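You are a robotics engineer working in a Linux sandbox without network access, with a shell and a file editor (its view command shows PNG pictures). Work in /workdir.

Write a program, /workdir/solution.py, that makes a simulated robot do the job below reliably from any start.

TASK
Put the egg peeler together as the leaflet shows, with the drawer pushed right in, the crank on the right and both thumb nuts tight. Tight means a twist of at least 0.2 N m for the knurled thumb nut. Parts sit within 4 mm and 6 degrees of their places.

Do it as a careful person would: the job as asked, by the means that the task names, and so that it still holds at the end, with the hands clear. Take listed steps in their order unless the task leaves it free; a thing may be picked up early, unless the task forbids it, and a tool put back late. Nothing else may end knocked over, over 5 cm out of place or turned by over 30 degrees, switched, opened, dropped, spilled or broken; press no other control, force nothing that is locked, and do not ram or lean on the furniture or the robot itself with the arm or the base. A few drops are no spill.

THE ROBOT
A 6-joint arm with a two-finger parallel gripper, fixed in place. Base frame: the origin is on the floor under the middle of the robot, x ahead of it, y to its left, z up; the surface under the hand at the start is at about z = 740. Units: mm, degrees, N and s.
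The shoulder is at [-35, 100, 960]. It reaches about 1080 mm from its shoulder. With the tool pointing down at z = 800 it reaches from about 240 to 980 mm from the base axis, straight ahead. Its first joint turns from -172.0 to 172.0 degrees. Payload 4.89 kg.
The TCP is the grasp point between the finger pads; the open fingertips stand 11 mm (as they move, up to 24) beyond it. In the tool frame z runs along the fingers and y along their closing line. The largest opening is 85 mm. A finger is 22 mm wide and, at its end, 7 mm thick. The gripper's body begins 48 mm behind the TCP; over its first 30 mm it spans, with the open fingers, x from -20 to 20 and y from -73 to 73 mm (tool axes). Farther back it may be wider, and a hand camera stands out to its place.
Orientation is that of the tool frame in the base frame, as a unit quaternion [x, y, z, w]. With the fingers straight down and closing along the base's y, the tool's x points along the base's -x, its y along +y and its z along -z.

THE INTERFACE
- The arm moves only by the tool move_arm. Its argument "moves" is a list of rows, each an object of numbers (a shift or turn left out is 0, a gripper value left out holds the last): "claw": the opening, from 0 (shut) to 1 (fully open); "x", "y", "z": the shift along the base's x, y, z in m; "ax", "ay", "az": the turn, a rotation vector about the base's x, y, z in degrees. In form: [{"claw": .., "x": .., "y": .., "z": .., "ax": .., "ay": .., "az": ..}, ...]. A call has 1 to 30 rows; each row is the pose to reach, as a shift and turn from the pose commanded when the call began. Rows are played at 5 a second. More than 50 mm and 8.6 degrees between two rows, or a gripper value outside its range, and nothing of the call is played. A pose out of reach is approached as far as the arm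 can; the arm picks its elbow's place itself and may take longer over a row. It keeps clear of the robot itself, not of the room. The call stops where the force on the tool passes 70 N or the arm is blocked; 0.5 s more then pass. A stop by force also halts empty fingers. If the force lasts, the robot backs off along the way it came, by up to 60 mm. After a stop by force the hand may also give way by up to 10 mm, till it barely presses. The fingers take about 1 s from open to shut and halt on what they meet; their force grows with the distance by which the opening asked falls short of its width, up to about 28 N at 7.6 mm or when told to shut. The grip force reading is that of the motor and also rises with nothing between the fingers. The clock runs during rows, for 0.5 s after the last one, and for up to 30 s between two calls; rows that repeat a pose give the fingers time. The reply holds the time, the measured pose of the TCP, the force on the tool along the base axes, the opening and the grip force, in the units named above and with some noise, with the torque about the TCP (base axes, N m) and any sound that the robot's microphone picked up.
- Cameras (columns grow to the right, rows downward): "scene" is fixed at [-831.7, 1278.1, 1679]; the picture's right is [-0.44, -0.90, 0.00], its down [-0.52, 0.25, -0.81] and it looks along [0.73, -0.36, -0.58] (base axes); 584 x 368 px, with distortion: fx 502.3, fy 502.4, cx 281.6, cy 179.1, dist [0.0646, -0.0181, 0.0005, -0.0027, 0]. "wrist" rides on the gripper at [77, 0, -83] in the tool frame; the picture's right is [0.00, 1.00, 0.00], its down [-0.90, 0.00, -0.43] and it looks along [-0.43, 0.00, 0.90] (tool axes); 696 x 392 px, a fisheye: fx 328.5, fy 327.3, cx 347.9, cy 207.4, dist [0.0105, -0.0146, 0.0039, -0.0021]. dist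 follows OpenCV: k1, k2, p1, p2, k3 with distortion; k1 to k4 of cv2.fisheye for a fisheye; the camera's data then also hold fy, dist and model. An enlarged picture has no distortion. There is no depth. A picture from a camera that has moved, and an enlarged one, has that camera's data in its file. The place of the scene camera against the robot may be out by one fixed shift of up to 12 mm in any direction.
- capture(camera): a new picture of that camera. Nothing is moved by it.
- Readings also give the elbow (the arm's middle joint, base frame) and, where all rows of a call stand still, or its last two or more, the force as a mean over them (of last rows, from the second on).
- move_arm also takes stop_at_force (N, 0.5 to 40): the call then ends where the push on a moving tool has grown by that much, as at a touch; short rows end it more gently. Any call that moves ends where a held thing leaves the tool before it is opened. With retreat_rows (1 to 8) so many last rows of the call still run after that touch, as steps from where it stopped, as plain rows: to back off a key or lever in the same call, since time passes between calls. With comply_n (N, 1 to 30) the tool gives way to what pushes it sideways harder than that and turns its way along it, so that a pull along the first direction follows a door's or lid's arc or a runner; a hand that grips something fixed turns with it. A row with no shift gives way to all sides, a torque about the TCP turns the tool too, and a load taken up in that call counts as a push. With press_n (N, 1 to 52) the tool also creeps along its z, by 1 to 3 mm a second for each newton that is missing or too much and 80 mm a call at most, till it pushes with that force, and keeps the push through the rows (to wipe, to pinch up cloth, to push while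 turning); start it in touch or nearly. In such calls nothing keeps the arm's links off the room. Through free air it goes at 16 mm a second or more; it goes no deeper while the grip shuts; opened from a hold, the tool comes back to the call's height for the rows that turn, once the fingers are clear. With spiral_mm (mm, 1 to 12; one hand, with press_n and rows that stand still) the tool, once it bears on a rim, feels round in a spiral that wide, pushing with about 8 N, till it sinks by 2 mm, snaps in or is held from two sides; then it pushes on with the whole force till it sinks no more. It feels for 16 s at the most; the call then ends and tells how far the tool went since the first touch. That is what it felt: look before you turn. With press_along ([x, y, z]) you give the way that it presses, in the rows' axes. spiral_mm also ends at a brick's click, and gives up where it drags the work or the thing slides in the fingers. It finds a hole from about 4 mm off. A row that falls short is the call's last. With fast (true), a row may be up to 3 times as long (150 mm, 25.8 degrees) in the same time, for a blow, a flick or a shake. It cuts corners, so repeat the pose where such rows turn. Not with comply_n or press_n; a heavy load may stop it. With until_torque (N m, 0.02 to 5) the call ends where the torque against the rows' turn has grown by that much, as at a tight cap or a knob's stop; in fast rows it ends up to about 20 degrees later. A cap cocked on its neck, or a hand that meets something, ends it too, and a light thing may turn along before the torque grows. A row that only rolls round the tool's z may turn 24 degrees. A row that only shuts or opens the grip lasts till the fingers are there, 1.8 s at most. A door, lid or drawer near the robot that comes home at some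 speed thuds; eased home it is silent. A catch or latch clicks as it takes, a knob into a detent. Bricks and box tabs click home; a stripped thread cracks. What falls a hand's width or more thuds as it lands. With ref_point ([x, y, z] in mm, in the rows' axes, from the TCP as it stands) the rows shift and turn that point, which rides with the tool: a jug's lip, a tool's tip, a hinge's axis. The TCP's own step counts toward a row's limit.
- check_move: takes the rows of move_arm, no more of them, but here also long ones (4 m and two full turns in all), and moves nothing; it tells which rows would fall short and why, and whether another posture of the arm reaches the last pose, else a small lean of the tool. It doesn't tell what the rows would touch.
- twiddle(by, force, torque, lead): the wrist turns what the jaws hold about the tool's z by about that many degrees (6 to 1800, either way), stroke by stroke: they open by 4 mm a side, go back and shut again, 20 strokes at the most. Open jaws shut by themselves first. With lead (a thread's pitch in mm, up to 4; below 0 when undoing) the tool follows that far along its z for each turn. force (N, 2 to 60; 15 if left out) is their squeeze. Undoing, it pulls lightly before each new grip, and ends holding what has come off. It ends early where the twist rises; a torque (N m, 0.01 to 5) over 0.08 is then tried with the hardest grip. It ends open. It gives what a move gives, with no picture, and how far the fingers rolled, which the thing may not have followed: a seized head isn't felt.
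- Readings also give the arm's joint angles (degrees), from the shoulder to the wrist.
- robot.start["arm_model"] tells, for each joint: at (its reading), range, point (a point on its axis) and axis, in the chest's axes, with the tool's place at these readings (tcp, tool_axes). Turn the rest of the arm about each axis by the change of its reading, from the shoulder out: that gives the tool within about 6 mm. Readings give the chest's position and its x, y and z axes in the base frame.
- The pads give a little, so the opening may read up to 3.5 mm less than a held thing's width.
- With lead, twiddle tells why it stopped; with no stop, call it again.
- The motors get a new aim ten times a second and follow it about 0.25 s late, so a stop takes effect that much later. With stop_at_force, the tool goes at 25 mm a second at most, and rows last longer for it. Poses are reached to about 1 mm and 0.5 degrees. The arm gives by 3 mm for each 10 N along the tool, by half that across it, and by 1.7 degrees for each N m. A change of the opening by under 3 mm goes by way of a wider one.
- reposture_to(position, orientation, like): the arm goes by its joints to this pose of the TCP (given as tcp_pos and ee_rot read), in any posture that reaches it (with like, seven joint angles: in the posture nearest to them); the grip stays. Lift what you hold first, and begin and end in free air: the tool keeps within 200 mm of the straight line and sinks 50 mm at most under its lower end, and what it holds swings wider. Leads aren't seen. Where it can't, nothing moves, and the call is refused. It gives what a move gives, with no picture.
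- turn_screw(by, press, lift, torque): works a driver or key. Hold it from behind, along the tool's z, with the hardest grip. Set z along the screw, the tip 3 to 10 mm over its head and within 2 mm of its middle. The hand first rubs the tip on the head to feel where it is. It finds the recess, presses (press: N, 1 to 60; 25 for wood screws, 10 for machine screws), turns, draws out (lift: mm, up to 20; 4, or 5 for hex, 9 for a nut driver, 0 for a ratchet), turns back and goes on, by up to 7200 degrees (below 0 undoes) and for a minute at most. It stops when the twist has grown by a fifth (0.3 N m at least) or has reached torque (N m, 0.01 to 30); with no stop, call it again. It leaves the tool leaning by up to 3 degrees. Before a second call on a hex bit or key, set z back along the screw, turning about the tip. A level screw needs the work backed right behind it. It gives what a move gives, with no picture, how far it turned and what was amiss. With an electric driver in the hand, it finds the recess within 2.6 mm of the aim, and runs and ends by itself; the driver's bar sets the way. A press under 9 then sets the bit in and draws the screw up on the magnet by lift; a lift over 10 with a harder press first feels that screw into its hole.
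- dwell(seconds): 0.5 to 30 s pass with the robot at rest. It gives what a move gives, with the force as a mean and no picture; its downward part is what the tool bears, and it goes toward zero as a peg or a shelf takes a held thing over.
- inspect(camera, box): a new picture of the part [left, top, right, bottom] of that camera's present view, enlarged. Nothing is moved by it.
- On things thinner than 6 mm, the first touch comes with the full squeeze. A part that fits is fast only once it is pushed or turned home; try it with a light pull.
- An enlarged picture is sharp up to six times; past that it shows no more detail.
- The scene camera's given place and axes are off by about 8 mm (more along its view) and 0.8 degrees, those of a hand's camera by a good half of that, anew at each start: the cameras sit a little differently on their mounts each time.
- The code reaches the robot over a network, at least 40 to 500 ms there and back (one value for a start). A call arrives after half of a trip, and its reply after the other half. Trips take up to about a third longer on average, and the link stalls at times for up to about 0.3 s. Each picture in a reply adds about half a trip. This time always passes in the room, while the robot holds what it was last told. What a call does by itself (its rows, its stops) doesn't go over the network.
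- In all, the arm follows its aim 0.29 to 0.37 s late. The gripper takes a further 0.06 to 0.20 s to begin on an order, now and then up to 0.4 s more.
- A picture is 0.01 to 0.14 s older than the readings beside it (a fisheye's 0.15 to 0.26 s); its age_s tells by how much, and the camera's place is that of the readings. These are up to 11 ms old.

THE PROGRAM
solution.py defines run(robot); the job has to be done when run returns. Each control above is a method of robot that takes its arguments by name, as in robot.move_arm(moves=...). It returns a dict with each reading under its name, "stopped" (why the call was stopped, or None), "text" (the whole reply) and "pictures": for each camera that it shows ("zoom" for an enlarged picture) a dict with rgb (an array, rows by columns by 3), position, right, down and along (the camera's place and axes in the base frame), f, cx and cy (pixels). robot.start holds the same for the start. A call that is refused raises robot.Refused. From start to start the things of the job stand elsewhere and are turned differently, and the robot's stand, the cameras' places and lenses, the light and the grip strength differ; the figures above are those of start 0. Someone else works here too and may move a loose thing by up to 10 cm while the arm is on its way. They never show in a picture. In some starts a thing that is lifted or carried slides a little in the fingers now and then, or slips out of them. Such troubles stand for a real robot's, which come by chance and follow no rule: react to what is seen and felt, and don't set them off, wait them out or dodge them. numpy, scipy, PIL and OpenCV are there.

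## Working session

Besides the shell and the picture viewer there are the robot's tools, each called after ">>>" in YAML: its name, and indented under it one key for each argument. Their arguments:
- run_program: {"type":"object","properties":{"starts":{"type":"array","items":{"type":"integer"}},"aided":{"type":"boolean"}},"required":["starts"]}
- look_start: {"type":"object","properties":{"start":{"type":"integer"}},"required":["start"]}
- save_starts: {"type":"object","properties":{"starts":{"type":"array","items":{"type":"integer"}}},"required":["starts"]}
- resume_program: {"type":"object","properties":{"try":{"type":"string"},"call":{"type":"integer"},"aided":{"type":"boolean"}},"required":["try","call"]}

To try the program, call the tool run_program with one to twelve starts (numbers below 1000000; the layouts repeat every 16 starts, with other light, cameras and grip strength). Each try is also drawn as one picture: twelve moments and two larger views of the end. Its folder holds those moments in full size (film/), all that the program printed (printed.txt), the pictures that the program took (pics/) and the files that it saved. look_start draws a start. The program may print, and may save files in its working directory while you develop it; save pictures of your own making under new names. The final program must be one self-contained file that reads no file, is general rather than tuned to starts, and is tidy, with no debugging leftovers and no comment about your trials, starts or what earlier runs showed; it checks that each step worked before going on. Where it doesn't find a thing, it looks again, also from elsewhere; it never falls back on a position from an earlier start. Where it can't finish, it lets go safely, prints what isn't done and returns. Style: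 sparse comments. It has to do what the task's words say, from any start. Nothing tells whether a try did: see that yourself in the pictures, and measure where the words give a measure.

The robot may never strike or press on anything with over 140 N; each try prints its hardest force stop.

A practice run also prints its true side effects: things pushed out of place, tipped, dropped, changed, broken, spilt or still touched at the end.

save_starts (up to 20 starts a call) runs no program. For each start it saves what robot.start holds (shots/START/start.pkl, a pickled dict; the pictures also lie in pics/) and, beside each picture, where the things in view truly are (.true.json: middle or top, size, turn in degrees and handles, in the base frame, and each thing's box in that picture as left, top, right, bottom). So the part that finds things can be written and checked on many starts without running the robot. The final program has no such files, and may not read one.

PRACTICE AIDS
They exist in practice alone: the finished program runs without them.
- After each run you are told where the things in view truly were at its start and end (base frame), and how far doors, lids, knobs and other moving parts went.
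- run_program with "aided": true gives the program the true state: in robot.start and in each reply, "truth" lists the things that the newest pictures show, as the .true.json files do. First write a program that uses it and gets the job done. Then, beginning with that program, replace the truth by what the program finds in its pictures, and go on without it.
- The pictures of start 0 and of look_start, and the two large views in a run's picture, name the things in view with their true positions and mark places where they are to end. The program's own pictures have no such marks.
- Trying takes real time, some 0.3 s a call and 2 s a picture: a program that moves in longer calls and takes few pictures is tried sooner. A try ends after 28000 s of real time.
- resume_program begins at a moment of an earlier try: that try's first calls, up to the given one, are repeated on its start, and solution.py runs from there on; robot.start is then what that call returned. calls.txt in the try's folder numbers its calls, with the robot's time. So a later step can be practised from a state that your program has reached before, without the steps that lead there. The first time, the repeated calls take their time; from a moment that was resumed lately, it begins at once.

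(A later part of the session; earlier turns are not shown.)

```bash
cd /workdir; cat src/g_grips.py src/f_bench.py
```

```text
# ---------------------------------------------------------------- choosing a grip

PICK_PLAY, RELEASE_PLAY = 12.0, 8.0


def hand_boxes(gap):
    """Half of the hand as boxes that run back from a front face: x range, y range, front."""
    tip, half = tip_length(gap), gap / 2
    return np.array([(-11, 11, half, half + 7, tip), (-11, 11, half, half + 14, tip - 8),
                     (-18, 18, half, half + 30, tip - 36), (-20, 20, 0, 58 + 0.18 * gap, -48),
                     (-55, 38, 0, 32, -70), (-28, 28, 0, 38, -70), (0, 100, 0, 25, -65), (-70, 70, 0, 70, -185)])


def lowest(T, gap):
    """The level of the hand's lowest corner."""
    x0, x1, _, y1, front = hand_boxes(gap).T
    return T[2, 3] + (np.minimum(T[2, 0] * x0, T[2, 0] * x1) - abs(T[2, 1]) * y1 + T[2, 2] * front).min()


def clearance(T, gap, points, table):
    """The least distance of the hand at T from the points and from the table."""
    x0, x1, y0, y1, front = hand_boxes(gap).T
    points = points[norm(points[:, :2] - T[:2, 3] + 80 * T[:2, 2]) < 170]
    x, y, z = ((points[:, :3] - T[:3, 3]) @ T[:3, :3]).T[..., None].astype(np.float32)
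    gaps = np.array([np.maximum(x0 - x, x - x1), np.maximum(y0 - abs(y), abs(y) - y1), z - front])
    distance = np.sqrt((gaps.clip(0) ** 2).sum(0)) + gaps.max(0).clip(None, 0) - points[:, 3:]
    return min(distance.min(initial=np.inf), lowest(T, gap) - table + 1)


def wrist_clearance(balls, points, table):
    """The same for the wrist, with each point taken as the top of a column."""
    apart = (balls[:, None] - points[:, :3]).clip([-np.inf, -np.inf, 0])
    return min((norm(apart) - points[:, 3]).min(), balls[:, 2].min() - table) - WRIST_RADIUS


class Grip:
    """A pinch, in the part's axes; the fingertips reach depth beyond its point."""

    def __init__(self, point, yaw, width, depth, pitch=0.0, roll=0.0, cost=0.0):
        self.width, self.pitch, self.cost = width, pitch, cost
        self.pinch = tool(point, yaw, pitch, roll)
        self.ahead = tip_length(width) - depth
        self.T = self.pinch @ pose(z=-self.ahead)


def upright_grips(point, yaws, width, depth, pitches, slack=0.0, cost=0.0):
    """Grips whose lowest corner is level with that of the unpitched one, give or take the slack."""
    return [Grip(point, yaw, width, depth - max(0.0, 11 * np.sin(np.radians(abs(pitch))) - slack), pitch, cost=cost)
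            for yaw in yaws for size in pitches for pitch in {size, -size}]


def steep_grips(yaw, width, *rows):
    """Grips for a part that has fallen over, each given as pitch, height and depth."""
    return [Grip((0, 0, z), yaw, width, depth, sign * pitch, cost=0.5 + abs(pitch % 90 - 45) / 60)
            for pitch, z, depth in rows for sign in (-1, 1)]


def flat_grips():
    """Across the whole height of a guard that lies on its face."""
    return [Grip((x, 0, 37.5), yaw, 75, depth, roll=roll, cost=abs(x) / 60 + (8 - depth) / 4)
            for x in (0, -25, 25, -50, 50) for depth in (4.5, 8) for yaw in (0, 180) for roll in (-90, 90)]


def round_grips(xs, yaws):
    return [Grip((x, 0, 0), yaw, 29.6, depth, pitch, cost=0.1 * (8 - depth) + 0.02 * abs(x - xs[0]))
            for x in xs for yaw in yaws for depth in (8, 4) for pitch in range(-24, 25, 8)]


def rolled(grip, shape, roll):
    turn = rolled_over(shape, pose(), roll)
    grip.pinch, grip.T = turn @ grip.pinch, turn @ grip.T
    return grip


def tube_grips():
    """Across the pipe's tube from any side, only to lay it elsewhere."""
    return [Grip((x, 0, 68.3), yaw, 7.7, depth, roll=roll, cost=x / 30 + 0.2 * (7 - depth))
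            for x in (25, 45) for yaw in (0, 180) for depth in (7, 3) for roll in range(-180, 180, 15)]


def slanting_grips():
    """For a bar that lies on its side: it is stood on end, taken by its other faces and laid flat."""
    return [rolled(Grip((-x * sign, 0, 13), 0, width, depth, pitch * sign, cost=0.5 + abs(x - 20) / 40), BAR, roll)
            for width, depth, pitch, roll in ((18, 3, 45, 0), (16, 3, 45, 90), (16, 9, 0, 90))
            for sign in (-1, 1) for x in (20, 0, 45)]


FLIPS = [pose(), pose(yaw=180)]
ALL_ROUND = [pose(yaw=yaw) for yaw in range(0, 360, 15)]
SYMMETRIES = {DRAWER: [pose()], SPIRAL: [pose()], GUARD: FLIPS, PIPE: FLIPS, NUT: ALL_ROUND, FUNNEL: ALL_ROUND,
              BAR: [rolled_over(BAR, flip, roll) for flip in FLIPS for roll in (0, 180)],
              ROLLER: [flip @ pose(roll=roll) for flip in FLIPS for roll in range(-36, 37, 6)]}
GRIPS = {
    DRAWER: upright_grips((0, -70.75, 21), (0, 180), 24.5, 12, (0, 10, 20), 2),
    ROLLER: round_grips((0,), (0,)),
    SPIRAL: [rolled(grip, SPIRAL, roll) for roll in range(-180, 180, 8) for grip in round_grips((25,), (0, 180))],
    BAR: [grip for x in (0, -20, 20, -36, 36)
          for grip in upright_grips((x, 0, 8), (0,), 18, 5, (0, 8, 16, 24), 0, abs(x) / 40)] + slanting_grips(),
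    NUT: upright_grips((0, 0, 9.5), (0,), 24.6, 5.5, (0, 10, 20, 30), 2)
    + steep_grips(0, 24.6, (45, 12.3, 4.8), (60, 13, 5), (75, 13.5, 5), (90, 14, 5), (110, 9, 5), (135, 2.4, 4.8),
                  (155, 4.5, 5), (180, 5.5, 5.5))
    + [Grip((0, 0, 7.35), 90, 14.7, 5, roll=roll, cost=1.5) for roll in (-90, 90)],
    GUARD: upright_grips((-12, 0, 61), (0,), 3.6, 14, (0, 10, 20), 5) + flat_grips(),
    PIPE: upright_grips((0, 0, 82), (90,), 19.2, 7.5, (0, 8, 16, 24), 5)
    + steep_grips(90, 19.2, (35, 80, 4), (45, 77, 1), (60, 85.5, 3.5), (75, 85, 6)),
    FUNNEL: upright_grips((0, 0, 54), (0,), 52.6, 10, (0, 8, 16, 24), 5)
    + steep_grips(0, 52.6, *((pitch, 52, 10) for pitch in (34, 45, 60, 75, 90, 110, 135, 155, 180)))}


class Transfer:
    """The best way to take a part to one of several poses, each given with its cost."""

    def __init__(self, bench, part, targets, lift, grips=None):
        self.bench, self.part, self.cost = bench, part, np.inf
        on_rest = part.fallen or part.shape is ROLLER and part.T[2, 3] > bench.table + 18
        here, there = np.vstack([bench.obstacles(part, not on_rest), part.bumps]), bench.obstacles(part)
        covered = part.fallen and bench.covered(part)
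        sources = [(part.T @ symmetry, 20.0 * covered) for symmetry in SYMMETRIES[part.shape]]
        floor = bench.table + STAND_TOP * (part.fallen and bench.wood[bench.grid.index(part.centre)])
        doubtful = bench.rests if part.fallen else None
        for grip in sorted(grips or GRIPS[part.shape], key=lambda grip: grip.cost + 0.03 * abs(grip.pitch)):
            limit = self.cost - grip.cost
            first, source = self.best(sources, grip, PICK_PLAY, here, floor, 40, limit, doubtful)
            second, target = self.best(targets, grip, RELEASE_PLAY, there, bench.table, lift, limit - first)
            if first + second < limit:
                self.cost, self.grip, self.source, self.target = grip.cost + first + second, grip, source, target

    def best(self, options, grip, play, points, floor, lift, limit, doubtful=None):
        arm, best = self.bench.arm, (np.inf, None)
        for P, cost in options:
            T = P @ grip.T
            back, cost = T @ pose(z=-65), cost + 0.03 * max(lean(T), 2 * lean(T) - 45)
            if cost < min(limit, best[0]) and all(arm.reaches(t, 8, 166) for t in (T, raised(T, lift), back)):
                room = clearance(T, grip.width + play, points, floor)
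                if lean(T) > STEEP:
                    balls = np.vstack([arm.wrist_balls(T), arm.wrist_balls(back)])
                    room = min(room, wrist_clearance(balls, points, self.bench.table) - 4)
                cost += 0.3 * max(0.0, 4 - room) ** 2 + 0.02 * max(0.0, 15 - room) + abs(arm.posture(T)[1]) / 1000
                cost += 0.03 * max(0.0, 20 - arm.posture(raised(T, lift))[2])
                if doubtful is not None:
                    cost += np.clip(1 - clearance(T, grip.width + play, doubtful, 0), 0, 2) * 2.5
                best = min(best, (cost, P), key=lambda option: option[0])
        return best


class Held(Turned):
    """A part in the fingers, in the axes of the pinch."""

    def __init__(self, part, grip):
        super().__init__(part.shape, inv(grip.pinch))
        self.part, self.grip, self.pinch = part, grip, pose(z=grip.ahead)

    @property
    def T(self):
        """The part in the tool's axes."""
        return self.pinch @ self.local

    def tool_for(self, P):
        """The tool's pose that brings the part to P; a spiral may stay as it has rolled in the fingers."""
        return P @ pose(roll=untwist(self.grip.T @ self.T)[3] * (self.shape is SPIRAL)) @ inv(self.T)


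# ---------------------------------------------------------------- what lies where

WOOD_TOP, STAND_TOP = 23.0, 6.0
# A fallen part is righted in stages. These are the pitches and rolls at which it may be let go, with their costs.
STAGES = {NUT: [(12, 0, 0.3), (24, 0, 0.6), (80, 0, 2.3), (90, 0, 2), (100, 0, 2.3), (180, 0, 8)],
          FUNNEL: [(90, 0, 2), (180, 0, 8)], BAR: [(90, 0, 2), (0, 90, 2)], PIPE: [(0, 90, 0)]}


class Part:
    """A loose part. A fallen one may lie any way up; bumps are where the fingers met something on the way to it."""

    def __init__(self, shape, T, fallen=False):
        self.shape, self.T, self.fallen, self.stubborn, self.bumps = shape, T, fallen, 0.0, np.zeros((0, 4))

    def __iter__(self):
        return iter((self.shape, self.T))

    @property
    def centre(self):
        return apply(self.T, middle(self.shape))

    def matches(self, other):
        return self.shape is other.shape and norm(self.centre - other.centre) < 10

    def found_at(self, T, table):
        """Takes the pose, of those that look alike, which is nearest to a plain rest or to the last one."""
        shape, kind = self.shape, KINDS[self.shape]
        if shape is ROLLER:
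            T = pose(*T[:3, 3], heading(T), -np.degrees(np.arcsin(T[2, 0])))
        if not kind.period:
            T = pose(*T[:3, 3], bearing(T[:, 2]), tilt(T))
        if shape in (GUARD, BAR):
            T = min(T, rolled_over(shape, T, 180), key=lambda T: norm((T - self.T)[:2, 3]) - 200 * T[2, 2])
        height = min(np.add([kind.on_table[2, 3], *kind.heights], table), key=lambda z: abs(z - T[2, 3]))
        rest = pose(*apply(T, middle(shape))[:2], height, heading(T)) @ pose(*-middle(shape)[:2])
        self.fallen = norm(apply(rest, shape.points) - apply(T, shape.points)).max() > 3
        self.T = T if self.fallen else rest


def frame_box(F):
    return apply(F, list(itertools.product((-WALL_OUT, WALL_OUT), (-HALF_DEPTH, HALF_DEPTH), (0, WALL_TOP))))


class Bench:
    """The frame, the parts in it and about it, and maps of the rest of the table."""

    def __init__(self, arm):
        self.arm, self.F, self.loose, self.fitted, self.astray = arm, None, [], [], []
        self.missing = [kind.shape for kind in KINDS.values() for _ in range(kind.count)]
        self.tours, self.calibrated = 0, False

    @property
    def table(self):
        return TABLE if self.F is None else self.F[2, 3]

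    @property
    def top(self):
        """The level of the highest thing that the hand passes over."""
        return max(apply(T, shape.points)[:, 2].max() for shape, T in self.built())

    def built(self):
        return [(FRAME, self.F), *((shape, self.F @ T) for shape, T in self.fitted)]

    def things(self, but=None):
        return [*self.built()[but is FRAME:], *(part for part in self.loose if part is not but)]

    def tour(self):
        """Whole pictures from three arcs over the table; each tour takes them from other places."""
        arm, views = self.arm, []
        aside, inward = (0, 11, -11, 22, -22)[self.tours % 5], 50 * (self.tours % 2)
        self.tours += 1
        for radius, pitch, fan in ((520, -3, (-28, 0, 28)), (690, 0, (22, 0, -22)), (865, 8, (-30, -10, 10, 30))):
            for angle in np.add(fan, aside):
                T = arm.within_reach(tool(arm.polar(radius - inward, angle, TABLE + 310), arm.middle + angle, pitch))
                if views:
                    arm.go(T, rest=2)
                else:
                    arm.travel(T, TABLE + 310, gap=6, rest=2)
                views.append(arm.look())
        return views

    def views(self, centre, points, sides, hang=None):
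        """Pictures of the points. A held part hangs so far under the tool; without one the fingers are opened."""
        arm, views = self.arm, []
        floor = max(TABLE + 230, self.top + 36 + (hang or 24) if self.calibrated else 0)
        for turn, pitch, distance in sides:
            T = arm.viewpoint(centre, distance, arm.outward(centre) + turn, pitch, floor)
            if T is not None:
                arm.travel(T, floor + 20, gap=None if hang else MAX_GAP, rest=2)
                views.append(arm.look(points))
        return views

    def frame_views(self, F, sides, hang=None):
        return self.views(apply(F, 90 * Z), footprint(FRAME, F, 15 * self.calibrated), sides, hang)

    def find_frame(self, wide):
        """Finds the frame and, by it, how the camera sits on the hand."""
        centre = self.arm.polar(720, 0, TABLE)
        rough = Survey(wide, TABLE, centre).frame(Grid([centre], 620, 3))
        rough = self.F if rough is None else rough
        if rough is None:
            return
        views = self.frame_views(rough, ((-140, -30, 280), (-75, 0, 250), (0, -25, 340), (0, 15, 240), (75, 0, 250)))
        fit = calibrate(rough, views[2::-1] + views[3:], wide)
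        note('calibrate', fit)  #dev
        if fit.support > 0.5:
            self.F, self.arm.mount, self.calibrated = fit.T, fit.mount, True

    def follow_frame(self, guess, hang=None):
        """Measures the frame anew near the guess; returns whether it is there."""
        views = self.frame_views(guess, ((-75, 0, 230), (0, -10, 260), (75, 0, 230)), hang)
        T = scan(FRAME, guess, views, (30, 30, 0, 0, 0, 12), (2, 2, 1, 1, 1, 1.5))
        others = [(shape, T @ seat) for shape, seat in self.fitted]
        fit = refine(FRAME, T, views, (5, 5, 0, 0, 0, 3), others)
        note('follow', fit, untwist(inv(guess) @ fit.T))  #dev
        if fit.support > 0.45:
            self.F = fit.T
        return fit.support > 0.45

    def survey(self, needed):
        """Finds the frame and the loose parts, and looks again from elsewhere while a needed one is missing."""
        wide, placed = [], False
        for _ in range(3):
            wide += self.tour()
            if not placed:
                placed = self.calibrated and self.follow_frame(self.F)
            if not placed:
                self.calibrated = False
                self.find_frame(wide)
                placed = self.calibrated
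            if placed:
                self.read(wide)
                if not any(map(self.lost, needed)):
                    return
        if not placed:
            raise Trouble('the frame is not to be seen')

    def of(self, shape):
        return [part for part in self.loose if part.shape is shape]

    def lost(self, shape):
        return len(self.of(shape)) < self.missing.count(shape)

    def book(self, shape, seat):
        self.fitted.append((shape, seat))
        self.missing.remove(shape)
        self.astray = [part for part in self.astray if self.lost(part.shape)]

    def read(self, views):
        centre, before = self.arm.polar(720, 0, self.table), self.loose
        grid = self.grid = Grid([centre], 620, 3)
        survey = Survey(views, self.table, centre)
        survey.mask(frame_box(self.F))
        radius = norm(grid.xy - self.arm.shoulder[:2])
        allowed = (radius > 330) & (radius < 1200) & ~grid.hull(footprint(FRAME, self.F, 3))
        self.loose = [Part(*found) for found in survey.parts(self.missing, grid, allowed, self.built())]
        note('loose', [(p.shape.name, untwist(p.T)[[0, 1, 2, 5]].round(1).tolist()) for p in self.loose])  #dev
        self.astray += [part for part in before if part.fallen or self.lost(part.shape) and not any(map(part.matches, self.loose))]
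        known = [part for part in before if part not in self.astray]
        for part in list(self.astray):
            if self.seek(part, known, views) or not self.lost(part.shape):
                self.astray.remove(part)
                known.append(part)
        self.map_table(Survey(views, self.table, centre))

    def seek(self, part, known, views):
        """Looks for a part that may have fallen: in the wide pictures, and then closely."""
        shape, last, fits = part.shape, np.r_[part.centre[:2], self.table], []
        kept = [other for other in self.loose if other.shape is not shape or any(map(other.matches, known))]
        others, places = [*self.built(), *kept], [last, *(last + 330 * direction(a) for a in range(0, 360, 60))]
        places[1:1] = [other.centre for other in self.loose if other not in kept]
        for place in places:
            near = sorted(views[-20:], key=lambda view: norm(view.on_level(0.8 * view.centre, self.table) - place))
            if 300 < norm(place[:2] - self.arm.shoulder[:2]) < 1200 and all(fit.merit < 0.14 for fit in fits):
                fits.append(Survey(near[:5], self.table, place).seek(KINDS[shape], place, 250, others))
                note('seek wide', shape.name, fits[-1], fits[-1].merit, apply(fits[-1].T, middle(shape)), lean(fits[-1].T))  #dev
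        hints = [fit.T for fit in sorted(fits, key=lambda fit: -fit.merit)[:2] if fit.merit > 0.06]
        if any(self.examine(part, T, 80, others) for T in hints) or self.examine(part, part.T, 140, others):
            self.loose = [*kept, part]
            return True
        return False

    def examine(self, part, guess, radius, others):
        """Finds a part, any way up, within the radius of the guess, in pictures from several sides."""
        shape, centre = part.shape, apply(guess, middle(part.shape))
        centre[2] = self.table + 15 if radius > 100 else centre[2]
        size = max(radius, radius - 50 + norm(shape.points - middle(shape)).max())
        sides = [(turn, pitch, 200 + size / 2) for turn, pitch in ((-100, 12), (0, -25), (0, 18), (100, 12))]
        views = self.views(centre, centre + rectangle((-size, size), (-size, size)), sides)
        if len(views) < 2:
            return False
        fit = Survey(views, self.table, centre).seek(KINDS[shape], centre, radius, others, [guess])
        note('seek close', shape.name, fit, fit.merit, apply(fit.T, middle(shape)), fit.T[:3, 2], view=views[0], draw=[(shape, fit.T)])  #dev
        for view in views[1:]: note('  also', view=view, draw=[(shape, fit.T)])  #dev
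        if fit.merit > 0.13:
            part.found_at(fit.T, self.table)
        return fit.merit > 0.13

    def map_table(self, survey):
        """Tells the open table from wooden rests and from unknown things, which count as tall."""
        grid, base = self.grid, self.arm.shoulder * [1, 1, 0]
        boxes = [frame_box(self.F), *(footprint(*part) for part in self.loose)]
        wood = ndimage.binary_opening(survey.share(grid.level(self.table + 12), WOOD) > 0.5, disc(1))
        labels, _ = ndimage.label(wood)
        near = labels[grid.distance(grid.hull(np.vstack(boxes))) < 60]
        self.wood = ndimage.binary_fill_holes(wood & np.isin(labels, near))
        tops = np.where(areas(self.wood) * grid.cell ** 2 > 15000, STAND_TOP, WOOD_TOP)
        self.rests = np.dstack([grid.xy, self.table + tops, 0 * tops])[self.wood][::2]
        known = np.any([self.wood, *(grid.hull(footprint(*thing)) for thing in self.things())], 0)
        bare = survey.bare(grid)
        table = areas(ndimage.binary_opening(bare, disc(4))) * grid.cell ** 2 > 30000
        other = ~table & (grid.distance(known) > 16) & (grid.distance(survey.screened(grid, boxes)) > 8)
        labels, _ = ndimage.label(other, np.ones((3, 3)))
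        rough = np.bincount(labels.ravel(), ~bare.ravel())[labels] * grid.cell ** 2
        centres = np.array([T[:3, 3] for _, T in self.things()])
        beyond = grid.hull(np.vstack([*boxes, base + 1.8 * (centres - base)]))
        unknown = areas((labels > 0) & (rough > 3000) & beyond) * grid.cell ** 2 > 3000
        unknown = np.any([unknown[grid.index(base[:2] + k * (grid.xy - base[:2]))] for k in np.arange(1, 0.8, -0.01)], 0)
        self.unknown = (grid.distance(grid.distance(unknown) > 60) > 60) & beyond & ~known
        self.open = beyond & ~self.unknown & ~self.wood
        heights = np.minimum(60 + 2.0 * grid.distance(~self.unknown), 270)
        self.tall = np.dstack([grid.xy, self.table + heights, 0 * heights])[::3, ::3][self.unknown[::3, ::3]]

    def obstacles(self, but=None, wood=True):
        """Points with radii that outline all things."""
        points = [np.c_[apply(T, shape.points), shape.radii] for shape, T in self.things(but)]
        if wood:
            points.append(np.insert(self.grid.level(self.table + WOOD_TOP)[self.wood][::3], 3, 0, axis=1))
        return np.vstack([*points, self.tall])

    def covered(self, part):
        """Whether another loose part reaches over this one."""
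        own = apply(part.T, part.shape.points)
        points = np.vstack([own[:0], *(apply(other.T, other.shape.points) for other in self.loose if other is not part)])
        return (self.grid.hull(own)[self.grid.index(points)] & (points[:, 2] > own[:, 2].max() + 5)).any()

    def free_places(self, part, frames):
        """Poses on the open table for the part, with costs, away from the frame at any of these poses."""
        grid, shape, kind = self.grid, part.shape, KINDS[part.shape]
        taken = np.any([~self.open, *(grid.hull(footprint(FRAME, F)) for F in frames)], 0)
        taken |= norm(grid.xy - self.arm.shoulder[:2]) > 960
        if shape is not DRAWER:
            front = -250 if DRAWER in self.missing else -80
            taken |= grid.hull(apply(frames[-1], rectangle((-170, 170), (front, 65))))
        for other in self.loose:
            if other.fallen and other is not part:
                taken |= grid.hull(footprint(*other, 50))
                taken |= grid.hull(apply(self.F, rectangle((-230, 230), (-480, 0)))) & (other.shape is GUARD)
        room = grid.distance(np.any([taken, *(grid.hull(footprint(*thing)) for thing in self.things(part))], 0))
        elbow = grid.distance(np.any([self.unknown, *(grid.hull(footprint(FRAME, F)) for F in (self.F, frames[-1]))], 0))
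        cells = grid.level(self.table)[::4, ::4].reshape(-1, 3)
        cells = cells[np.abs(norm(cells[:, :2] - self.arm.shoulder[:2]) - 645) < 245]
        rests = [] if shape is PIPE else [(kind.on_table, 0)]
        for (pitch, roll, extra), sign in itertools.product(STAGES.get(shape, ()) if part.fallen else (), (-1, 1)):
            rest = tipped(shape, sign * pitch, sign * roll)
            no_gain = tilt(rest) > 45 and norm(np.abs(rest[2, :3]) - np.abs(part.T[2, :3])) < 0.7
            rests.append((rest, extra + 7 * (no_gain and shape is not PIPE)))
        if not rests or shape is GUARD:
            return []
        low, high = np.sort(footprint(shape, rests[0][0]), axis=0)[[0, -1]]
        patch = rectangle(*(np.linspace(a, b, 2 + int((b - a) / 15)) for a, b in zip(low[:2], high[:2])))
        places, far, wide = [], 760 if part.fallen else 840, 70 if part.fallen else 35
        for yaw in range(0, 360, 15 if kind.period else 45):
            T = pose(yaw=yaw)
            margin = room[grid.index(cells[:, None] + apply(T, patch))].min(1)
            pinch = cells + apply(T, (0, -70 * (shape is DRAWER), 0))
            cost = (1.4 * (1 - margin / wide).clip(0) + 0.03 * (100 - elbow[grid.index(pinch)]).clip(0)
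                    + norm(cells - part.T[:3, 3]) / 600 + 0.01 * (norm(pinch - self.arm.polar(0, 0, self.table)) - far).clip(0))
            order = np.argsort(cost + 100 * (margin <= 10))
            order = order[np.sort(np.unique(cells[order] // 100, axis=0, return_index=True)[1])[:4]]
            for i, (rest, extra) in itertools.product(order[margin[order] > 10], rests):
                P = pose(*cells[i]) @ T @ rest
                awkward = 1 + P[:3, 2] @ direction(self.arm.outward(cells[i])) + 3 * ((P.T @ part.T)[2, 2] > 0.8)
                places.append((P, cost[i] + extra + awkward * (lean(P) > 45)))
        return sorted(places, key=lambda place: place[1])[:None if part.fallen else 30]
```

```bash
cd /workdir; cat src/e_arm.py src/a_base.py; cat x/slips.py; cat mks.sh; cat ed.py
```

```text
# ---------------------------------------------------------------- the arm

TABLE, MAX_GAP, SWING_RADIUS, WRIST_RADIUS, STEEP = 740.0, 85.0, 740.0, 43.0, 33.0


class Arm:
    """Moves the tool along straight paths, and takes the hand camera's pictures."""

    def __init__(self, robot):
        self.robot, self.reading = robot, robot.start
        self.aim, self.landings = self.T, np.full(2, 4)
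        self.mount = np.eye(4)
        self.lens = View(robot.start['pictures']['wrist'])
        model = robot.start['arm_model']
        points, axis = np.array(model['point']), np.array(model['axis'][1])
        flat = points - np.outer(points @ axis, axis)
        self.shoulder = points[0] + robot.start['chest position']
        self.span = norm(flat[3] - flat[1]) + norm(flat[4] - flat[3])
        self.offset, self.wrist = (points[6] - points[0]) @ axis, norm(flat[6] - flat[4] - (flat[6] - flat[4])[2] * Z)
        self.length = (points[4] - model['tcp']) @ -np.array(model['tool_axes'][2])
        scene = View(robot.start['pictures']['scene'])
        self.middle = self.outward(scene.on_level(scene.centre, TABLE))

    @property
    def T(self):
        T = pose(*self.reading['tcp_pos'])
        T[:3, :3] = Rotation.from_quat(self.reading['ee_rot']).as_matrix()
        return T

    @property
    def gap(self):
        return self.reading['finger_gap']

    @property
    def force(self):
        return np.array(self.reading.get('mean force', self.reading['ft_force']))

    @property
    def torque(self):
        return np.array(self.reading['ft_torque'])

    @property
    def relaxed(self):
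        return norm(self.force) < 5 and norm(self.torque) < 0.4

    def links(self, T):
        """The wrist's centre at T, the first joint's angle, and the directions of the wrist's two links."""
        centre = T[:3, 3] - self.length * T[:3, 2]
        w = centre - self.shoulder
        first = bearing(w) - np.degrees(np.arcsin(min(1.0, self.offset / norm(w[:2]))))
        side = direction(first + 90)
        return centre, first, side, unit(np.cross(side, T[:3, 2]))

    def posture(self, T):
        """The first and last joint's angles at T, and the reach that is left."""
        centre, first, side, link = self.links(T)
        last = np.degrees(np.arctan2(np.cross(link, T[:3, 0]) @ T[:3, 2], link @ T[:3, 0]))
        return first, last, self.span - norm(centre - self.shoulder + self.wrist * link - self.offset * side)

    def wrist_balls(self, T):
        """The centres of balls that enclose the wrist and the end of the forearm."""
        centre, _, side, link = self.links(T)
        bend = centre + (self.wrist + 10) * link
        end = centre + self.wrist * link - (self.offset + 15) * side
        corners = [centre + 100 * T[:3, 2], centre - 20 * T[:3, 2], bend, end, end + 150 * unit(self.shoulder + 500 * Z - end)]
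        return np.linspace(corners[:-1], corners[1:], 5).reshape(-1, 3)

    def reaches(self, T, spare=6.0, turn=170.0):
        (centre, _, side, _), (_, last, left) = self.links(T), self.posture(T)
        steady = abs(side @ T[:3, 2]) < 0.87 and T[2, 2] < 0.05 and abs(T[2, 0]) < 0.985
        near = min(norm(point[:2] - self.shoulder[:2]) for point in (centre, T[:3, 3]))
        return steady and left > spare and abs(last) < turn and near > 260

    def outward(self, point):
        return bearing(point[:2] - self.shoulder[:2])

    def polar(self, radius, angle, z):
        """A point about the base; angle 0 is toward the table's middle."""
        return self.shoulder * [1, 1, 0] + radius * direction(self.middle + angle) + z * Z

    def within_reach(self, T):
        """T drawn toward the base as far as it takes."""
        T = T.copy()
        while self.posture(T)[2] < 8 and norm(T[:2, 3] - self.shoulder[:2]) > 300:
            T[:3, 3] -= 5 * direction(self.outward(T[:3, 3]))
        return T

    def unwound(self, T):
        first, last, _ = self.posture(T)
        angles = tool_angles(T)
        angles[0] = first - last + wrap(angles[0] - first + last)
        return np.r_[T[:3, 3], angles]

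    def call(self, name, **arguments):
        try:
            self.reading = getattr(self.robot, name)(**arguments)
        except self.robot.Refused as error:
            raise Trouble(f'{name} was refused: {error}')
        return self.reading

    def lose_aim(self):
        self.aim, self.landings = self.T, np.ones(2, int)

    def play(self, poses, gap=None, **options):
        """One call; returns why it stopped, or None."""
        rows = []
        for T in poses:
            turn = Rotation.from_matrix(T[:3, :3] @ self.aim[:3, :3].T).as_rotvec(degrees=True)
            values = map(float, [*(T[:3, 3] - self.aim[:3, 3]) / 1000, *turn])
            rows.append(dict(zip(('x', 'y', 'z', 'ax', 'ay', 'az'), values)))
            if gap is not None:
                rows[-1]['claw'] = float(np.clip(gap / MAX_GAP, 0, 1))
        start = self.aim
        stopped = self.call('move_arm', moves=rows, **options)['stopped']
        self.aim = poses[-1].copy()
        touch = re.search(r"row (\d+).*on the row's line", stopped or '')
        if touch:
            path = [start, *poses[:int(touch[1])]]
            ways = [(path[-1] - T)[:3, 3] for T in path[::-1]]
            self.aim, way = path[-1].copy(), unit(next((way for way in ways if norm(way) > 0.01), Z))
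            self.aim[:3, 3] += way * ((self.T - self.aim)[:3, 3] @ way)
        elif stopped:
            self.lose_aim()
            if 'left the tool' in stopped:
                raise Trouble('it slipped out of the fingers')
        miss = untwist(inv(self.aim) @ self.T).reshape(2, 3)
        if (norm(miss) > [6.5, 2]).any() and (stopped or self.relaxed):
            self.lose_aim()
        elif not stopped and self.relaxed:
            # The motors land about their aim, so the mean landing tells where that aim is.
            moved = np.max([norm(untwist(inv(start) @ T).reshape(2, 3)) for T in poses], 0) > [10, 3]
            self.landings = np.minimum(self.landings + moved, 10)
            self.aim = self.aim @ twist((miss * (moved / self.landings)[:, None]).ravel())
        return stopped

    def move(self, *targets, gap=None, step=45.0, turn=8.0, rest=1, free=False, **options):
        """Straight through the targets. Only in free air may the wrist take the long way round."""
        poses, a = [], self.unwound(self.aim)
        for target in targets:
            b = self.unwound(target)
            if not free and (abs(b[3] - a[3]) > 180 or self.posture(target)[2] < 0):
                raise Trouble('a pose is out of reach')
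            n = int(max(1, np.ceil(norm(b[:3] - a[:3]) / step), np.ceil(np.abs(b[3:] - a[3:]).sum() / turn)))
            poses += [tool(v[:3], *v[3:]) for v in np.linspace(a, b, n + 1)[1:]]
            a = b
        poses += poses[-1:] * rest
        while poses:
            turned = [norm(untwist(inv(self.aim) @ T)[3:]) for T in poses[:30]]
            n = next((i for i, angle in enumerate(turned) if angle > 165), len(turned))
            stopped = self.play(poses[:n], gap, **options)
            if stopped:
                return stopped
            poses = poses[n:]
        return None

    def go(self, *targets, **options):
        stopped = self.move(*targets, **options)
        if stopped:
            raise Trouble(f'the arm was stopped: {stopped}')

    def grip(self, gap):
        self.play([self.aim] * 3, gap)
        return self.gap

    def drawn_in(self, T):
        """T drawn toward the table's middle, where the wrist has room to turn."""
        T, middle = T.copy(), self.polar(SWING_RADIUS - 90, 0, T[2, 3])
        while norm(T[:2, 3] - self.shoulder[:2]) > SWING_RADIUS:
            T[:3, 3] += 5 * unit(middle - T[:3, 3])
        return self.within_reach(T)

    def travel(self, target, height, **options):
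        """Up to the height, across, and down to the target; wide turns are made nearer to the base."""
        def column(T):
            rise = max(0.0, height - T[2, 3])
            top = self.within_reach(raised(T, rise))
            while rise > 0 and self.posture(raised(T, rise))[2] < 8:
                rise -= 5
            swing = self.drawn_in(upright(top) if lean(T) > STEEP else top)
            return [raised(T, max(rise, 0)), top, swing if wide else top]
        change = self.unwound(target) - self.unwound(self.aim)
        wide = abs(change[3]) > 25 or norm(change[:2]) > 200 or norm(change[4:]) > 50
        way = [self.aim, *column(self.aim), *column(target)[::-1], target]
        self.go(*[b for a, b in zip(way, way[1:]) if np.abs(a - b).max() > 1e-3] or [target], free=True, **options)

    def square_up(self, T, tolerance):
        """Swings the wrist to and fro until it lands on T's heading."""
        self.go(T)
        for attempt in range(10):
            if abs(untwist(self.T @ inv(T))[5]) < tolerance:
                break
            self.go(tool(T[:3, 3], *tool_angles(T) + (3.5 + 0.3 * attempt) * (-1) ** attempt * X), T)

    def look(self, points=None, whole=False):
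        """The whole picture, or enlarged: the part of it that holds the points, or its whole middle."""
        if points is None and not whole:
            picture = self.robot.capture(camera='wrist')['pictures']['wrist']
        else:
            self.lens.T = self.T @ CAMERA @ self.mount
            size = np.array(self.lens.rgb.shape[1::-1])
            uv = np.array([(0, 0), size]) if whole else self.lens.project(points)
            low, high = (uv.min(0) - 12).clip([120, 0], size - [180, 60]), (uv.max(0) + 12).clip(60, size - [120, 0])
            box = [int(v) for v in (*low, *np.maximum(high, low + 60))]
            picture = self.robot.inspect(camera='wrist', box=box)['pictures']['zoom']
        return View(picture, self.T[:3, 3], self.gap, self.mount)

    def viewpoint(self, target, distance, yaw, pitch, floor):
        """A pose above the floor level from which the camera sees the target, leaning outward if reach asks for it."""
        axis = np.cross(direction(self.outward(target)), Z)
        for extra, angle in itertools.product(range(0, 400, 20), range(0, 50, 5)):
            T = twist(np.r_[0, 0, 0, axis * angle]) @ tool((0, 0, 0), yaw, pitch)
            T[:3, 3] = target - apply(T @ CAMERA, (distance + extra) * np.array([0, -0.17, 0.98]))
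            if self.reaches(T) and T[2, 3] >= floor:
                return T
        return None
"""Puts the egg peeler together in the leaflet's order, guided by the hand camera and by touch.

Lengths are in mm and angles in degrees. Poses are 4 x 4 matrices. The frame's own axes are
x to the right, y to the back and z up.
"""
import itertools
import re

import cv2
import numpy as np
from scipy import fft, ndimage
from scipy.spatial import KDTree
from scipy.spatial.transform import Rotation

X, Y, Z = np.eye(3)


class Trouble(Exception):
    """A step did not work."""


def pose(x=0.0, y=0.0, z=0.0, yaw=0.0, pitch=0.0, roll=0.0):
    T = np.eye(4)
    T[:3, :3] = Rotation.from_euler('ZYX', [yaw, pitch, roll], degrees=True).as_matrix()
    T[:3, 3] = x, y, z
    return T


def twist(d):
    T = np.eye(4)
    T[:3, :3] = Rotation.from_rotvec(d[3:6], degrees=True).as_matrix()
    T[:3, 3] = d[:3]
    return T


def untwist(T):
    return np.r_[T[:3, 3], Rotation.from_matrix(T[:3, :3]).as_rotvec(degrees=True)]


def inv(T):
    return np.linalg.inv(T)


def apply(T, points):
    return np.asarray(points, float) @ T[:3, :3].T + T[:3, 3]


def raised(T, dz):
    return pose(z=dz) @ T


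def norm(v):
    return np.linalg.norm(v, axis=-1)


def unit(v):
    return v / (norm(v)[..., None] + 1e-12)


def wrap(angle):
    return (angle + 180.0) % 360.0 - 180.0


def bearing(v):
    return float(np.degrees(np.arctan2(v[1], v[0])))


def heading(T):
    return bearing(T[:, 0])


def direction(angle):
    return np.array([np.cos(np.radians(angle)), np.sin(np.radians(angle)), 0.0])


def tilt(T):
    return float(np.degrees(np.arccos(np.clip(T[2, 2], -1, 1))))


def lean(T):
    return min(tilt(T), 180 - tilt(T))


FINGERS_DOWN = np.diag([-1.0, 1.0, -1.0, 1.0])


def tool(point, yaw, pitch=0.0, roll=0.0):
    """Fingers down, the camera looking toward yaw; a pitch swings the fingertips that way."""
    return pose(*point, yaw, -pitch, roll) @ FINGERS_DOWN


def tool_angles(T):
    yaw, pitch, roll = Rotation.from_matrix((T @ FINGERS_DOWN)[:3, :3]).as_euler('ZYX', degrees=True)
    return np.array([yaw, -pitch, roll])


def upright(T):
    return tool(T[:3, 3], tool_angles(T)[0])


def tip_length(gap):
    """How far the fingertips stand beyond the TCP at this opening."""
    return float(np.interp(gap, [0, 17, 34, 51, 68, 85], [23.9, 24.4, 23.3, 20.8, 17.2, 11.1]))



# ---- development harness: lets parts go in mid-carry
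_DROP = DROPCFG
class _Slipper(_Spy):
    job, rng, done, armed = None, None, set(), None

    def move_arm(s, **k):
        job = s.job
        held = job and job.hand.held
        plain = _Spy.__getattr__(s, 'move_arm')
        if not held:
            s.armed = None
            return plain(**k)
        if s.armed is None:
            s.armed = -1
            if s.step not in s.done and s.rng.random() < _DROP.get(held.shape.name, 0) and held.shape is s.shape:
                s.armed = int(s.rng.integers(7, 9 + 12))
                s.done.add(s.step)
        rows = k['moves']
        if s.armed < 0:
            return plain(**k)
        if s.armed >= len(rows) and 'stop_at_force' in k:
            s.armed = max(0, s.armed - len(rows))
            return plain(**k)
        n = min(s.armed, len(rows) - 1)
        s.armed = -1
        rows = [dict(r) for r in (rows + [rows[-1]] * 3)[:n + 2]]
        rows += [dict(rows[-1]) for _ in range(2)]
        for r in rows[n:]:
            r['claw'] = min(1.0, (held.grip.width + 7) / 85)
        plain(moves=rows[:30])
        r = dict(plain(moves=[dict(claw=0.0)] * 4))
        note('DROPPED', held.shape.name, n, np.array(r['tcp_pos']))
        r['stopped'] = 'the held thing left the tool'
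        return r


def run(robot):
    spy = _Slipper(robot)
    try:
        job = Job(spy)
        spy.job, spy.rng = job, np.random.default_rng(int(robot.start['pictures']['scene']['rgb'].sum()))
        failed = []
        for step in job.steps():
            spy.step, spy.shape = step[:2]
            pickle.dump(_log, open('log.pkl', 'wb'))
            if step[1].name not in _DROP:
                continue
            if step[0] == 'funnel' and 'spray pipe' in failed or step[0] == 'spray pipe' and any('bar' in f for f in failed) or 'nut' in step[0] and step[0].replace('nut', 'bar') in failed:
                continue
            if not job.persist(*step):
                failed.append(step[0])
                note('FAILED', step[0])
                job.withdraw()
                job.bench.missing.remove(step[1])
                job.bench.astray = []
        job.withdraw()
        print('dropped', sorted(spy.done), 'failed', failed)
    except Exception:
        note('CRASH', traceback.format_exc())
        print(traceback.format_exc()[-300:])
    pickle.dump(_log, open('log.pkl', 'wb'))


def print(*a, _p=print):
    if str(a[0]).startswith(('dropped', 'Traceback')) or 'Error' in str(a[0]):
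        _p(*a)
cd /workdir; (cat src/[a-z]_*.py x/devlog.py; echo "DROPCFG = $1"; echo "ATTEMPTS = ${2:-4}"; cat x/slips.py) > solution.py; python -m py_compile solution.py
def sub(f,*pairs):
    f='/workdir/src/'+f
    s=open(f).read()
    for a,b in zip(pairs[::2],pairs[1::2]):
        assert s.count(a)==1,(f,a,s.count(a))
        s=s.replace(a,b)
    open(f,'w').write(s)
def between(f,a,b,new):
    f='/workdir/src/'+f
    s=open(f).read()
    assert s.count(a)==1,(f,a,s.count(a))
    i=s.index(a); j=len(s) if b is None else s.index(b,i+1)
    open(f,'w').write(s[:i]+new+s[j:])
```

```bash
cd /workdir; sed -n 1,270p src/b_shapes.py | grep -n -i -A14 "guard" | head -120; cat t7.py | head -60; cat t22.py
```

```text
94:GUARD_Y, GUARD_SEAT, CRANK, HUB_TOP = -40.0, 96.4, 45.0, 89.0
95-
96-
97-def frame_shape():
98-    s = Shape('frame', step=5.0)
99-    profile, teeth, start = [(-HALF_DEPTH, 0), (-HALF_DEPTH, WALL_TOP)], [], -HALF_DEPTH
100-    for y, bottom in ((-ROLLER_Y, ROLLER_SLOT), (ROLLER_Y, ROLLER_SLOT), (SPIRAL_Y, SPIRAL_SLOT)):
101-        a, b = y - SLOT_HALF, y + SLOT_HALF
102-        profile += [(a - 2, WALL_TOP), (a, WALL_TOP - 3), (a, bottom), (b, bottom), (b, WALL_TOP - 3),
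103-                    (b + 2, WALL_TOP)]
104-        teeth += [((start, a), WALL_TOP - 1), ((a - 1, b + 1), bottom)]
105-        start = b
106-    profile += [(HALF_DEPTH, WALL_TOP), (HALF_DEPTH, 0)]
107-    teeth.append(((start, HALF_DEPTH), WALL_TOP - 1))
108-    for side in (-1, 1):
--
118:            s.block((inner, side * 91), (GUARD_Y + rib * 2.6, GUARD_Y + rib * 5.4), (GUARD_SEAT - 3.4, WALL_TOP))
119-        s.rod((x, -POST_Y, WALL_TOP), (x, -POST_Y, STUD_TOP - 1), 2.9, 2)
120-        s.ring(np.array([x, -POST_Y, STUD_TOP]), 2.1)
121-        s.rod((x, POST_Y, WALL_TOP), (x, POST_Y, PIN_TOP - 4), 3.0, 2)
122-    for y, z in ((-HALF_DEPTH, OPENING_TOP), (-HALF_DEPTH, FRONT_TOP), (-PANEL_IN, FRONT_TOP),
123-                 (PANEL_IN, BACK_TOP), (HALF_DEPTH, BACK_TOP)):
124-        s.line((-WALL_IN, y, z), (WALL_IN, y, z))
125-    span = (-WALL_IN, WALL_IN)
126-    s.solid(span, (-HALF_DEPTH, -PANEL_IN), (OPENING_TOP, FRONT_TOP))
127-    s.solid(span, (PANEL_IN, HALF_DEPTH), (0, BACK_TOP))
128-    s.solid(span, (-HALF_DEPTH, HALF_DEPTH), (0, FLOOR))
129-    return s
130-
131-
132-def drawer_shape():
--
197:def guard_shape():
198:    s = Shape('splash guard')
199-    s.block((-100, 100), (-1.8, 1.8), (0, 75), 4)
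200-    for x in (-100, 100):
201-        s.line((x, -1, 75), (x, 1, 75), step=0.25)
202-    return s
203-
204-
205-def pipe_shape():
206-    s = Shape('spray pipe')
207-    for side in (-1, 1):
208-        s.rod((side * POST_X, 0, 0), (side * POST_X, 0, 56), 3.85, 2.5)
209-        s.rod((side * 11, 0, 68.3), (side * 100, 0, 68.3), 3.85)
210-        s.ring(np.array([side * 99.7, 0, 56]), 12.3, (side * X, Z), (0, 90), 3.85)
211-    s.rod((0, 0, 63), (0, 0, HUB_TOP), 9.6, 2)
212-    s.ring(HUB_TOP * Z, 9.6)
--
242:BAR, NUT, GUARD, PIPE, FUNNEL = bar_shape(), nut_shape(), guard_shape(), pipe_shape(), funnel_shape()
243-
244-
245-
246-def middle(shape):
247-    return (shape.points.min(0) + shape.points.max(0)) / 2 * (X if shape is SPIRAL else 1)
248-
249-
250-def rolled_over(shape, T, roll):
251-    return T @ pose(*middle(shape), roll=roll) @ pose(*-middle(shape))
252-
253-
254-def tipped(shape, pitch, roll=0):
255-    """A part that touches the table, tipped over by these angles."""
256-    T = pose(pitch=pitch, roll=roll) @ pose(*-middle(shape))
from dev import *
class R: pass
def bench_of(s):
    d=pickle.load(open(f'v/sv{s}.pkl','rb')); r=R(); r.start=pickle.load(open(f'shots/{s%16}/start.pkl','rb'))
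    arm=Arm(r); b=Bench(arm); b.F=d['F']; b.loose=[Part(SH[n],T) for n,T in d['parts']]; b.grid=Grid([d['mid']],620,3)
    log,_=load(f"runs/010_start{s}"); b.views=[xview(l,d['mount']) for l in log if l[0]=='survey']
    b.map_table(Survey(b.views,b.table,d['mid'])); b.truth=d['truth']; return b
def picture(b):
    G=b.grid; im=np.zeros((*G.size,3),np.uint8); im[b.open]=150; im[b.wood]=(200,120,40); im[b.unknown]=(90,0,90)
    b.P=lambda p:cv2.convexHull(np.rint((p[:,:2]-G.low)/3).astype(np.int32)[:,::-1].copy())
    for sh,T in b.loose: cv2.polylines(im,[b.P(footprint(sh,T))],True,(0,255,0))
    cv2.polylines(im,[b.P(footprint(FRAME,b.F))],True,(0,200,255))
    for t in b.truth:
        if 'leaf' in t['name']: cv2.polylines(im,[b.P(apply(pose(*t['centre'],t['yaw']),rectangle((-210,210),(-96,96))))],True,(255,0,0))
    return im
SS=[32,33,34,35,36,37,40,42,43,45,46,47]
from t7 import *
import time
rng=np.random.default_rng(int(sys.argv[1]) if len(sys.argv)>1 else 0)
for s in SS[::2]:
    b=bench_of(s); job=Job.__new__(Job); job.bench=b; job.arm=b.arm
    pipe=b.of(PIPE)[0]; b.loose=[p for p in b.loose if p.shape is FUNNEL]
    home=pose(BAR_PLAY,0,WALL_TOP)
    b.F=b.F
    for k in range(3):
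        c=pipe.centre+np.r_[rng.uniform(-100,100,2),0]; c[2]=b.table
        part=Part(PIPE,pose(*c,rng.uniform(0,360))@tipped(PIPE,0,rng.choice([90,90,180])),True); b.loose.append(part); t0=time.time()
        tg=[(b.F@home@f,0) for f in FLIPS]
        t=Transfer(b,part,tg,50); out=f'{s} tilt {tilt(part.T):.0f} direct {t.cost:.1f}'
        t=job.way_aside(part); out+=f' aside {t.cost:.1f}'
        if t.cost<99:
            out+=f' w{t.grip.width} {lean(t.source@t.grip.T):.0f}>{lean(t.target@t.grip.T):.0f}'
            part.T=t.target; out+=f' then {Transfer(b,part,tg,50).cost:.1f}'
        b.loose.remove(part); print(out,f'{time.time()-t0:.0f}s',flush=True)
```

```bash
cd /workdir; grep -n -A45 "STEP splash guard" runs/030_start123/log.txt | cut -c1-230 | head -70; cat x/devlog.py | head -60
```

```text
138: 249  957.9 STEP splash guard
139- 249  957.9 take splash guard 0.11 0 [49.05 -0.01 -0.07] [138.71   0.     0.  ]
140- 251  961.5 spot splash guard <0.86 n190> [ 0.06  1.07 -0.   -0.    0.    0.04] #42
141- 253  967.0 descend None [ 1.04  0.08  0.54 -0.02 -0.11  0.06] [-0.6 -0.3  0.1]
142- 254  969.0 grip 4.10 3.60 20.40 [-0.05 -0.15 -0.1 ]
143- 255  971.7 lifted 4.10 [ 0.18  0.13 -0.75] [-0.03  0.01 -0.01]
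144- 257  976.6 held splash guard <0.83 n73> [-0.46 -0.04  0.05  0.05 -0.24 -0.03] #43
145- 257  976.6 frame <0.91 n268> [ 0.   -0.19 -0.   -0.   -0.    0.04] #44
146- 260  982.2 sunk True [-0.39  0.65 43.17] [ 0.2  -0.11 -0.  ] [-0.4  0.   0. ] [-0.06 -0.02 -0.01]
147- 261  985.0 circled 1.30 False [ 0.25 -0.2  42.94]
148- 262  987.1 sunk False [ 0.85  0.4  41.14] [ 0.16  0.   -0.  ] [ 0.72  0.02 -0.9 ] [-0.02 -0.04  0.03]
149- 263  989.2 sunk True [ 0.76 -0.21 37.54] [0.   0.43 0.1 ] [-0.5 -0.3  0. ] [-0.01  0.03  0.02]
150- 264  992.7 circled 2.00 False [ 1.21 -0.16 37.17]
151- 265  994.2 sunk True [ 0.97 -0.56 36.62] [ 0.22  0.51 -0.  ] [0.7 0.7 0.7] [-0.07  0.05  0.03]
152- 266  998.4 circled 2.70 False [ 1.67 -0.41 35.67]
153- 267 1000.5 sunk False [ 1.09  0.01 33.87] [ 0.24  0.77 -0.  ] [-0.85  1.15  2.99] [-0.03  0.17  0.06]
154- 268 1003.5 circled 1.60 False [ 1.04 -0.61 34.45]
155- 269 1005.2 sunk True [ 1.12 -0.74 33.64] [ 0.2   0.87 -0.  ] [-0.51  0.96  1.96] [-0.05  0.    0.01]
156- 270 1008.9 circled 2.30 False [ 1.19 -0.29 34.87]
157- 271 1011.0 sunk False [ 0.84 -1.21 33.22] [0.16 0.98 0.1 ] [-0.09  1.02  1.62] [-0.04  0.15  0.04]
158- 272 1015.6 circled 3.00 False [ 1.09 -1.09 34.07]
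159- 273 1017.4 sunk True [ 1.45 -0.44 32.97] [0.19 1.23 0.1 ] [0.35 0.86 2.44] [-0.04  0.06  0.02]
160- 276 1022.1 held splash guard <0.77 n73> [-0.11  0.02 -0.01  0.07  0.1   0.03] SLID <0.89 n70> [-2.    0.02 -0.01  0.08  0.13  0.03] #45
161- 276 1022.1 frame <0.88 n262> [-0.09 -0.08  0.    0.    0.    0.06] #46
162- 279 1028.5 sunk False [ 1.62  0.36 33.11] [ 0.11  1.37 -0.03] [0.06 0.37 0.34] [0.03 0.12 0.03]
163- 280 1031.2 circled 1.30 False [ 0.32 -0.9  32.25]
164- 281 1033.3 sunk False [ 0.17  0.08 30.12] [ 0.1   1.73 -0.03] [-0.27  0.34  2.67] [-0.01  0.28  0.05]
165- 282 1036.9 circled 2.00 False [-0.35 -0.03 30.74]
166- 283 1038.5 sunk True [-0.33 -0.07 29.77] [0.18 1.51 0.18] [ 0.6 -0.5  0.8] [ 0.    0.11 -0.01]
167- 284 1042.6 circled 2.70 False [-0.15  0.4  30.1 ]
168- 285 1044.8 sunk False [-0.3   0.43 28.17] [0.02 1.94 0.18] [0.34 0.2  2.43] [ 0.01  0.3  -0.02]
169- 286 1047.7 circled 1.60 False [-0.72  0.35 30.97]
170- 287 1049.8 sunk False [-0.57 -0.67 28.62] [0.1  1.73 0.18] [-0.11  1.31  2.09] [ 0.    0.21 -0.01]
171- 288 1053.6 circled 2.30 False [ 0.08 -0.35 29.87]
172- 289 1055.2 sunk True [-0.48  0.1  29.15] [0.14 1.62 0.08] [-1.97  1.39  2.84] [0.01 0.14 0.02]
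173- 290 1059.8 circled 3.00 False [-0.5   0.12 30.21]
174- 291 1061.9 sunk False [-0.5  -0.23 28.46] [0.23 2.02 0.18] [0.07 0.4  1.55] [0.01 0.2  0.01]
175- 294 1066.6 held splash guard <0.83 n70> [ 0.71  0.02 -0.03  0.06  0.13  0.03] #47
176- 294 1066.6 frame <0.90 n270> [ 0.21 -0.06  0.    0.    0.    0.04] #48
177- 298 1074.4 sunk False [ 0.95  0.55 33.34] [-0.06 -0.14  0.05] [-1.03 -0.07  0.34] [-0.04  0.02 -0.02]
178- 299 1076.2 sunk True [-0.48  0.6  31.66] [-0.02 -0.25  0.05] [-0.8  0.8  0.4] [ 0.02  0.02 -0.02]
179- 300 1078.9 circled 1.30 False [-0.07 -0.36 31.32]
180- 301 1081.0 sunk False [-0.57 -0.06 29.82] [-0.21 -0.07  0.05] [-1.61  0.66  3.74] [0.04 0.22 0.02]
181- 302 1084.6 circled 2.00 False [ 0.03 -0.36 29.22]
182- 303 1086.7 sunk False [-0.67 -0.06 27.22] [-0.21 -0.07  0.05] [-2.08  1.18  3.87] [ 0.05  0.21 -0.03]
183- 304 1090.8 circled 2.70 False [-0.91  0.32 29.51]


# ---- development log
import pickle, time, traceback
np.set_printoptions(precision=2, suppress=True, linewidth=200)
_log, _state = [], dict(calls=0, t=0, truth={})
_file = open('log.txt', 'w')


def _fmt(a):
    if isinstance(a, Fit):
        return f'<{a.support:.2f} n{a.count}>'
    if isinstance(a, float):
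        return f'{a:.2f}'
    return str(a).replace('\n', ' | ')


def note(*a, view=None, draw=(), others=()):
    tag = ''
    if view is not None:
        k = len(_log)
        tag = f' #{k}'
        def plain(items):
            return [(s.part.shape.name, T @ s.local) if isinstance(s, Held) else (s.name, T) for s, T in items]
        _log.append(dict(name=a[0], jpg=cv2.imencode('.jpg', view.rgb, [1, 96])[1], draw=plain(draw), others=plain(others),
                         view={n: v for n, v in vars(view).items() if n not in ('rgb', 'tones')}, truth=dict(_state['truth'])))
    _file.write(f"{_state['calls']:4d} {_state['t']:6.1f} " + ' '.join(map(_fmt, a)) + tag + '\n')
    _file.flush()


class _Spy:
    def __init__(s, robot):
        s.robot, s.Refused, s.start = robot, robot.Refused, robot.start

    def __getattr__(s, n):
        def f(**k):
            r = getattr(s.robot, n)(**k)
            _state['calls'] += 1
            _state['t'] = r.get('t', _state['t'])
            if 'truth' in r and n in ('capture', 'inspect'):
                _state['truth'] = {(t['name'], i): t for i, t in enumerate(r['truth'])}
            for key in r:
                if 'sound' in key or 'heard' in key:
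                    note('SOUND', r[key])
            if r.get('stopped') and 'as much as was asked' not in r['stopped']:
                note('STOPPED', r['stopped'])
            return r
        return f


_run = run


def run(robot):
    try:
        _run(_Spy(robot))
    except Exception:
        note('CRASH', traceback.format_exc())
        print(traceback.format_exc()[-300:])
    pickle.dump(_log, open('log.pkl', 'wb'))
```

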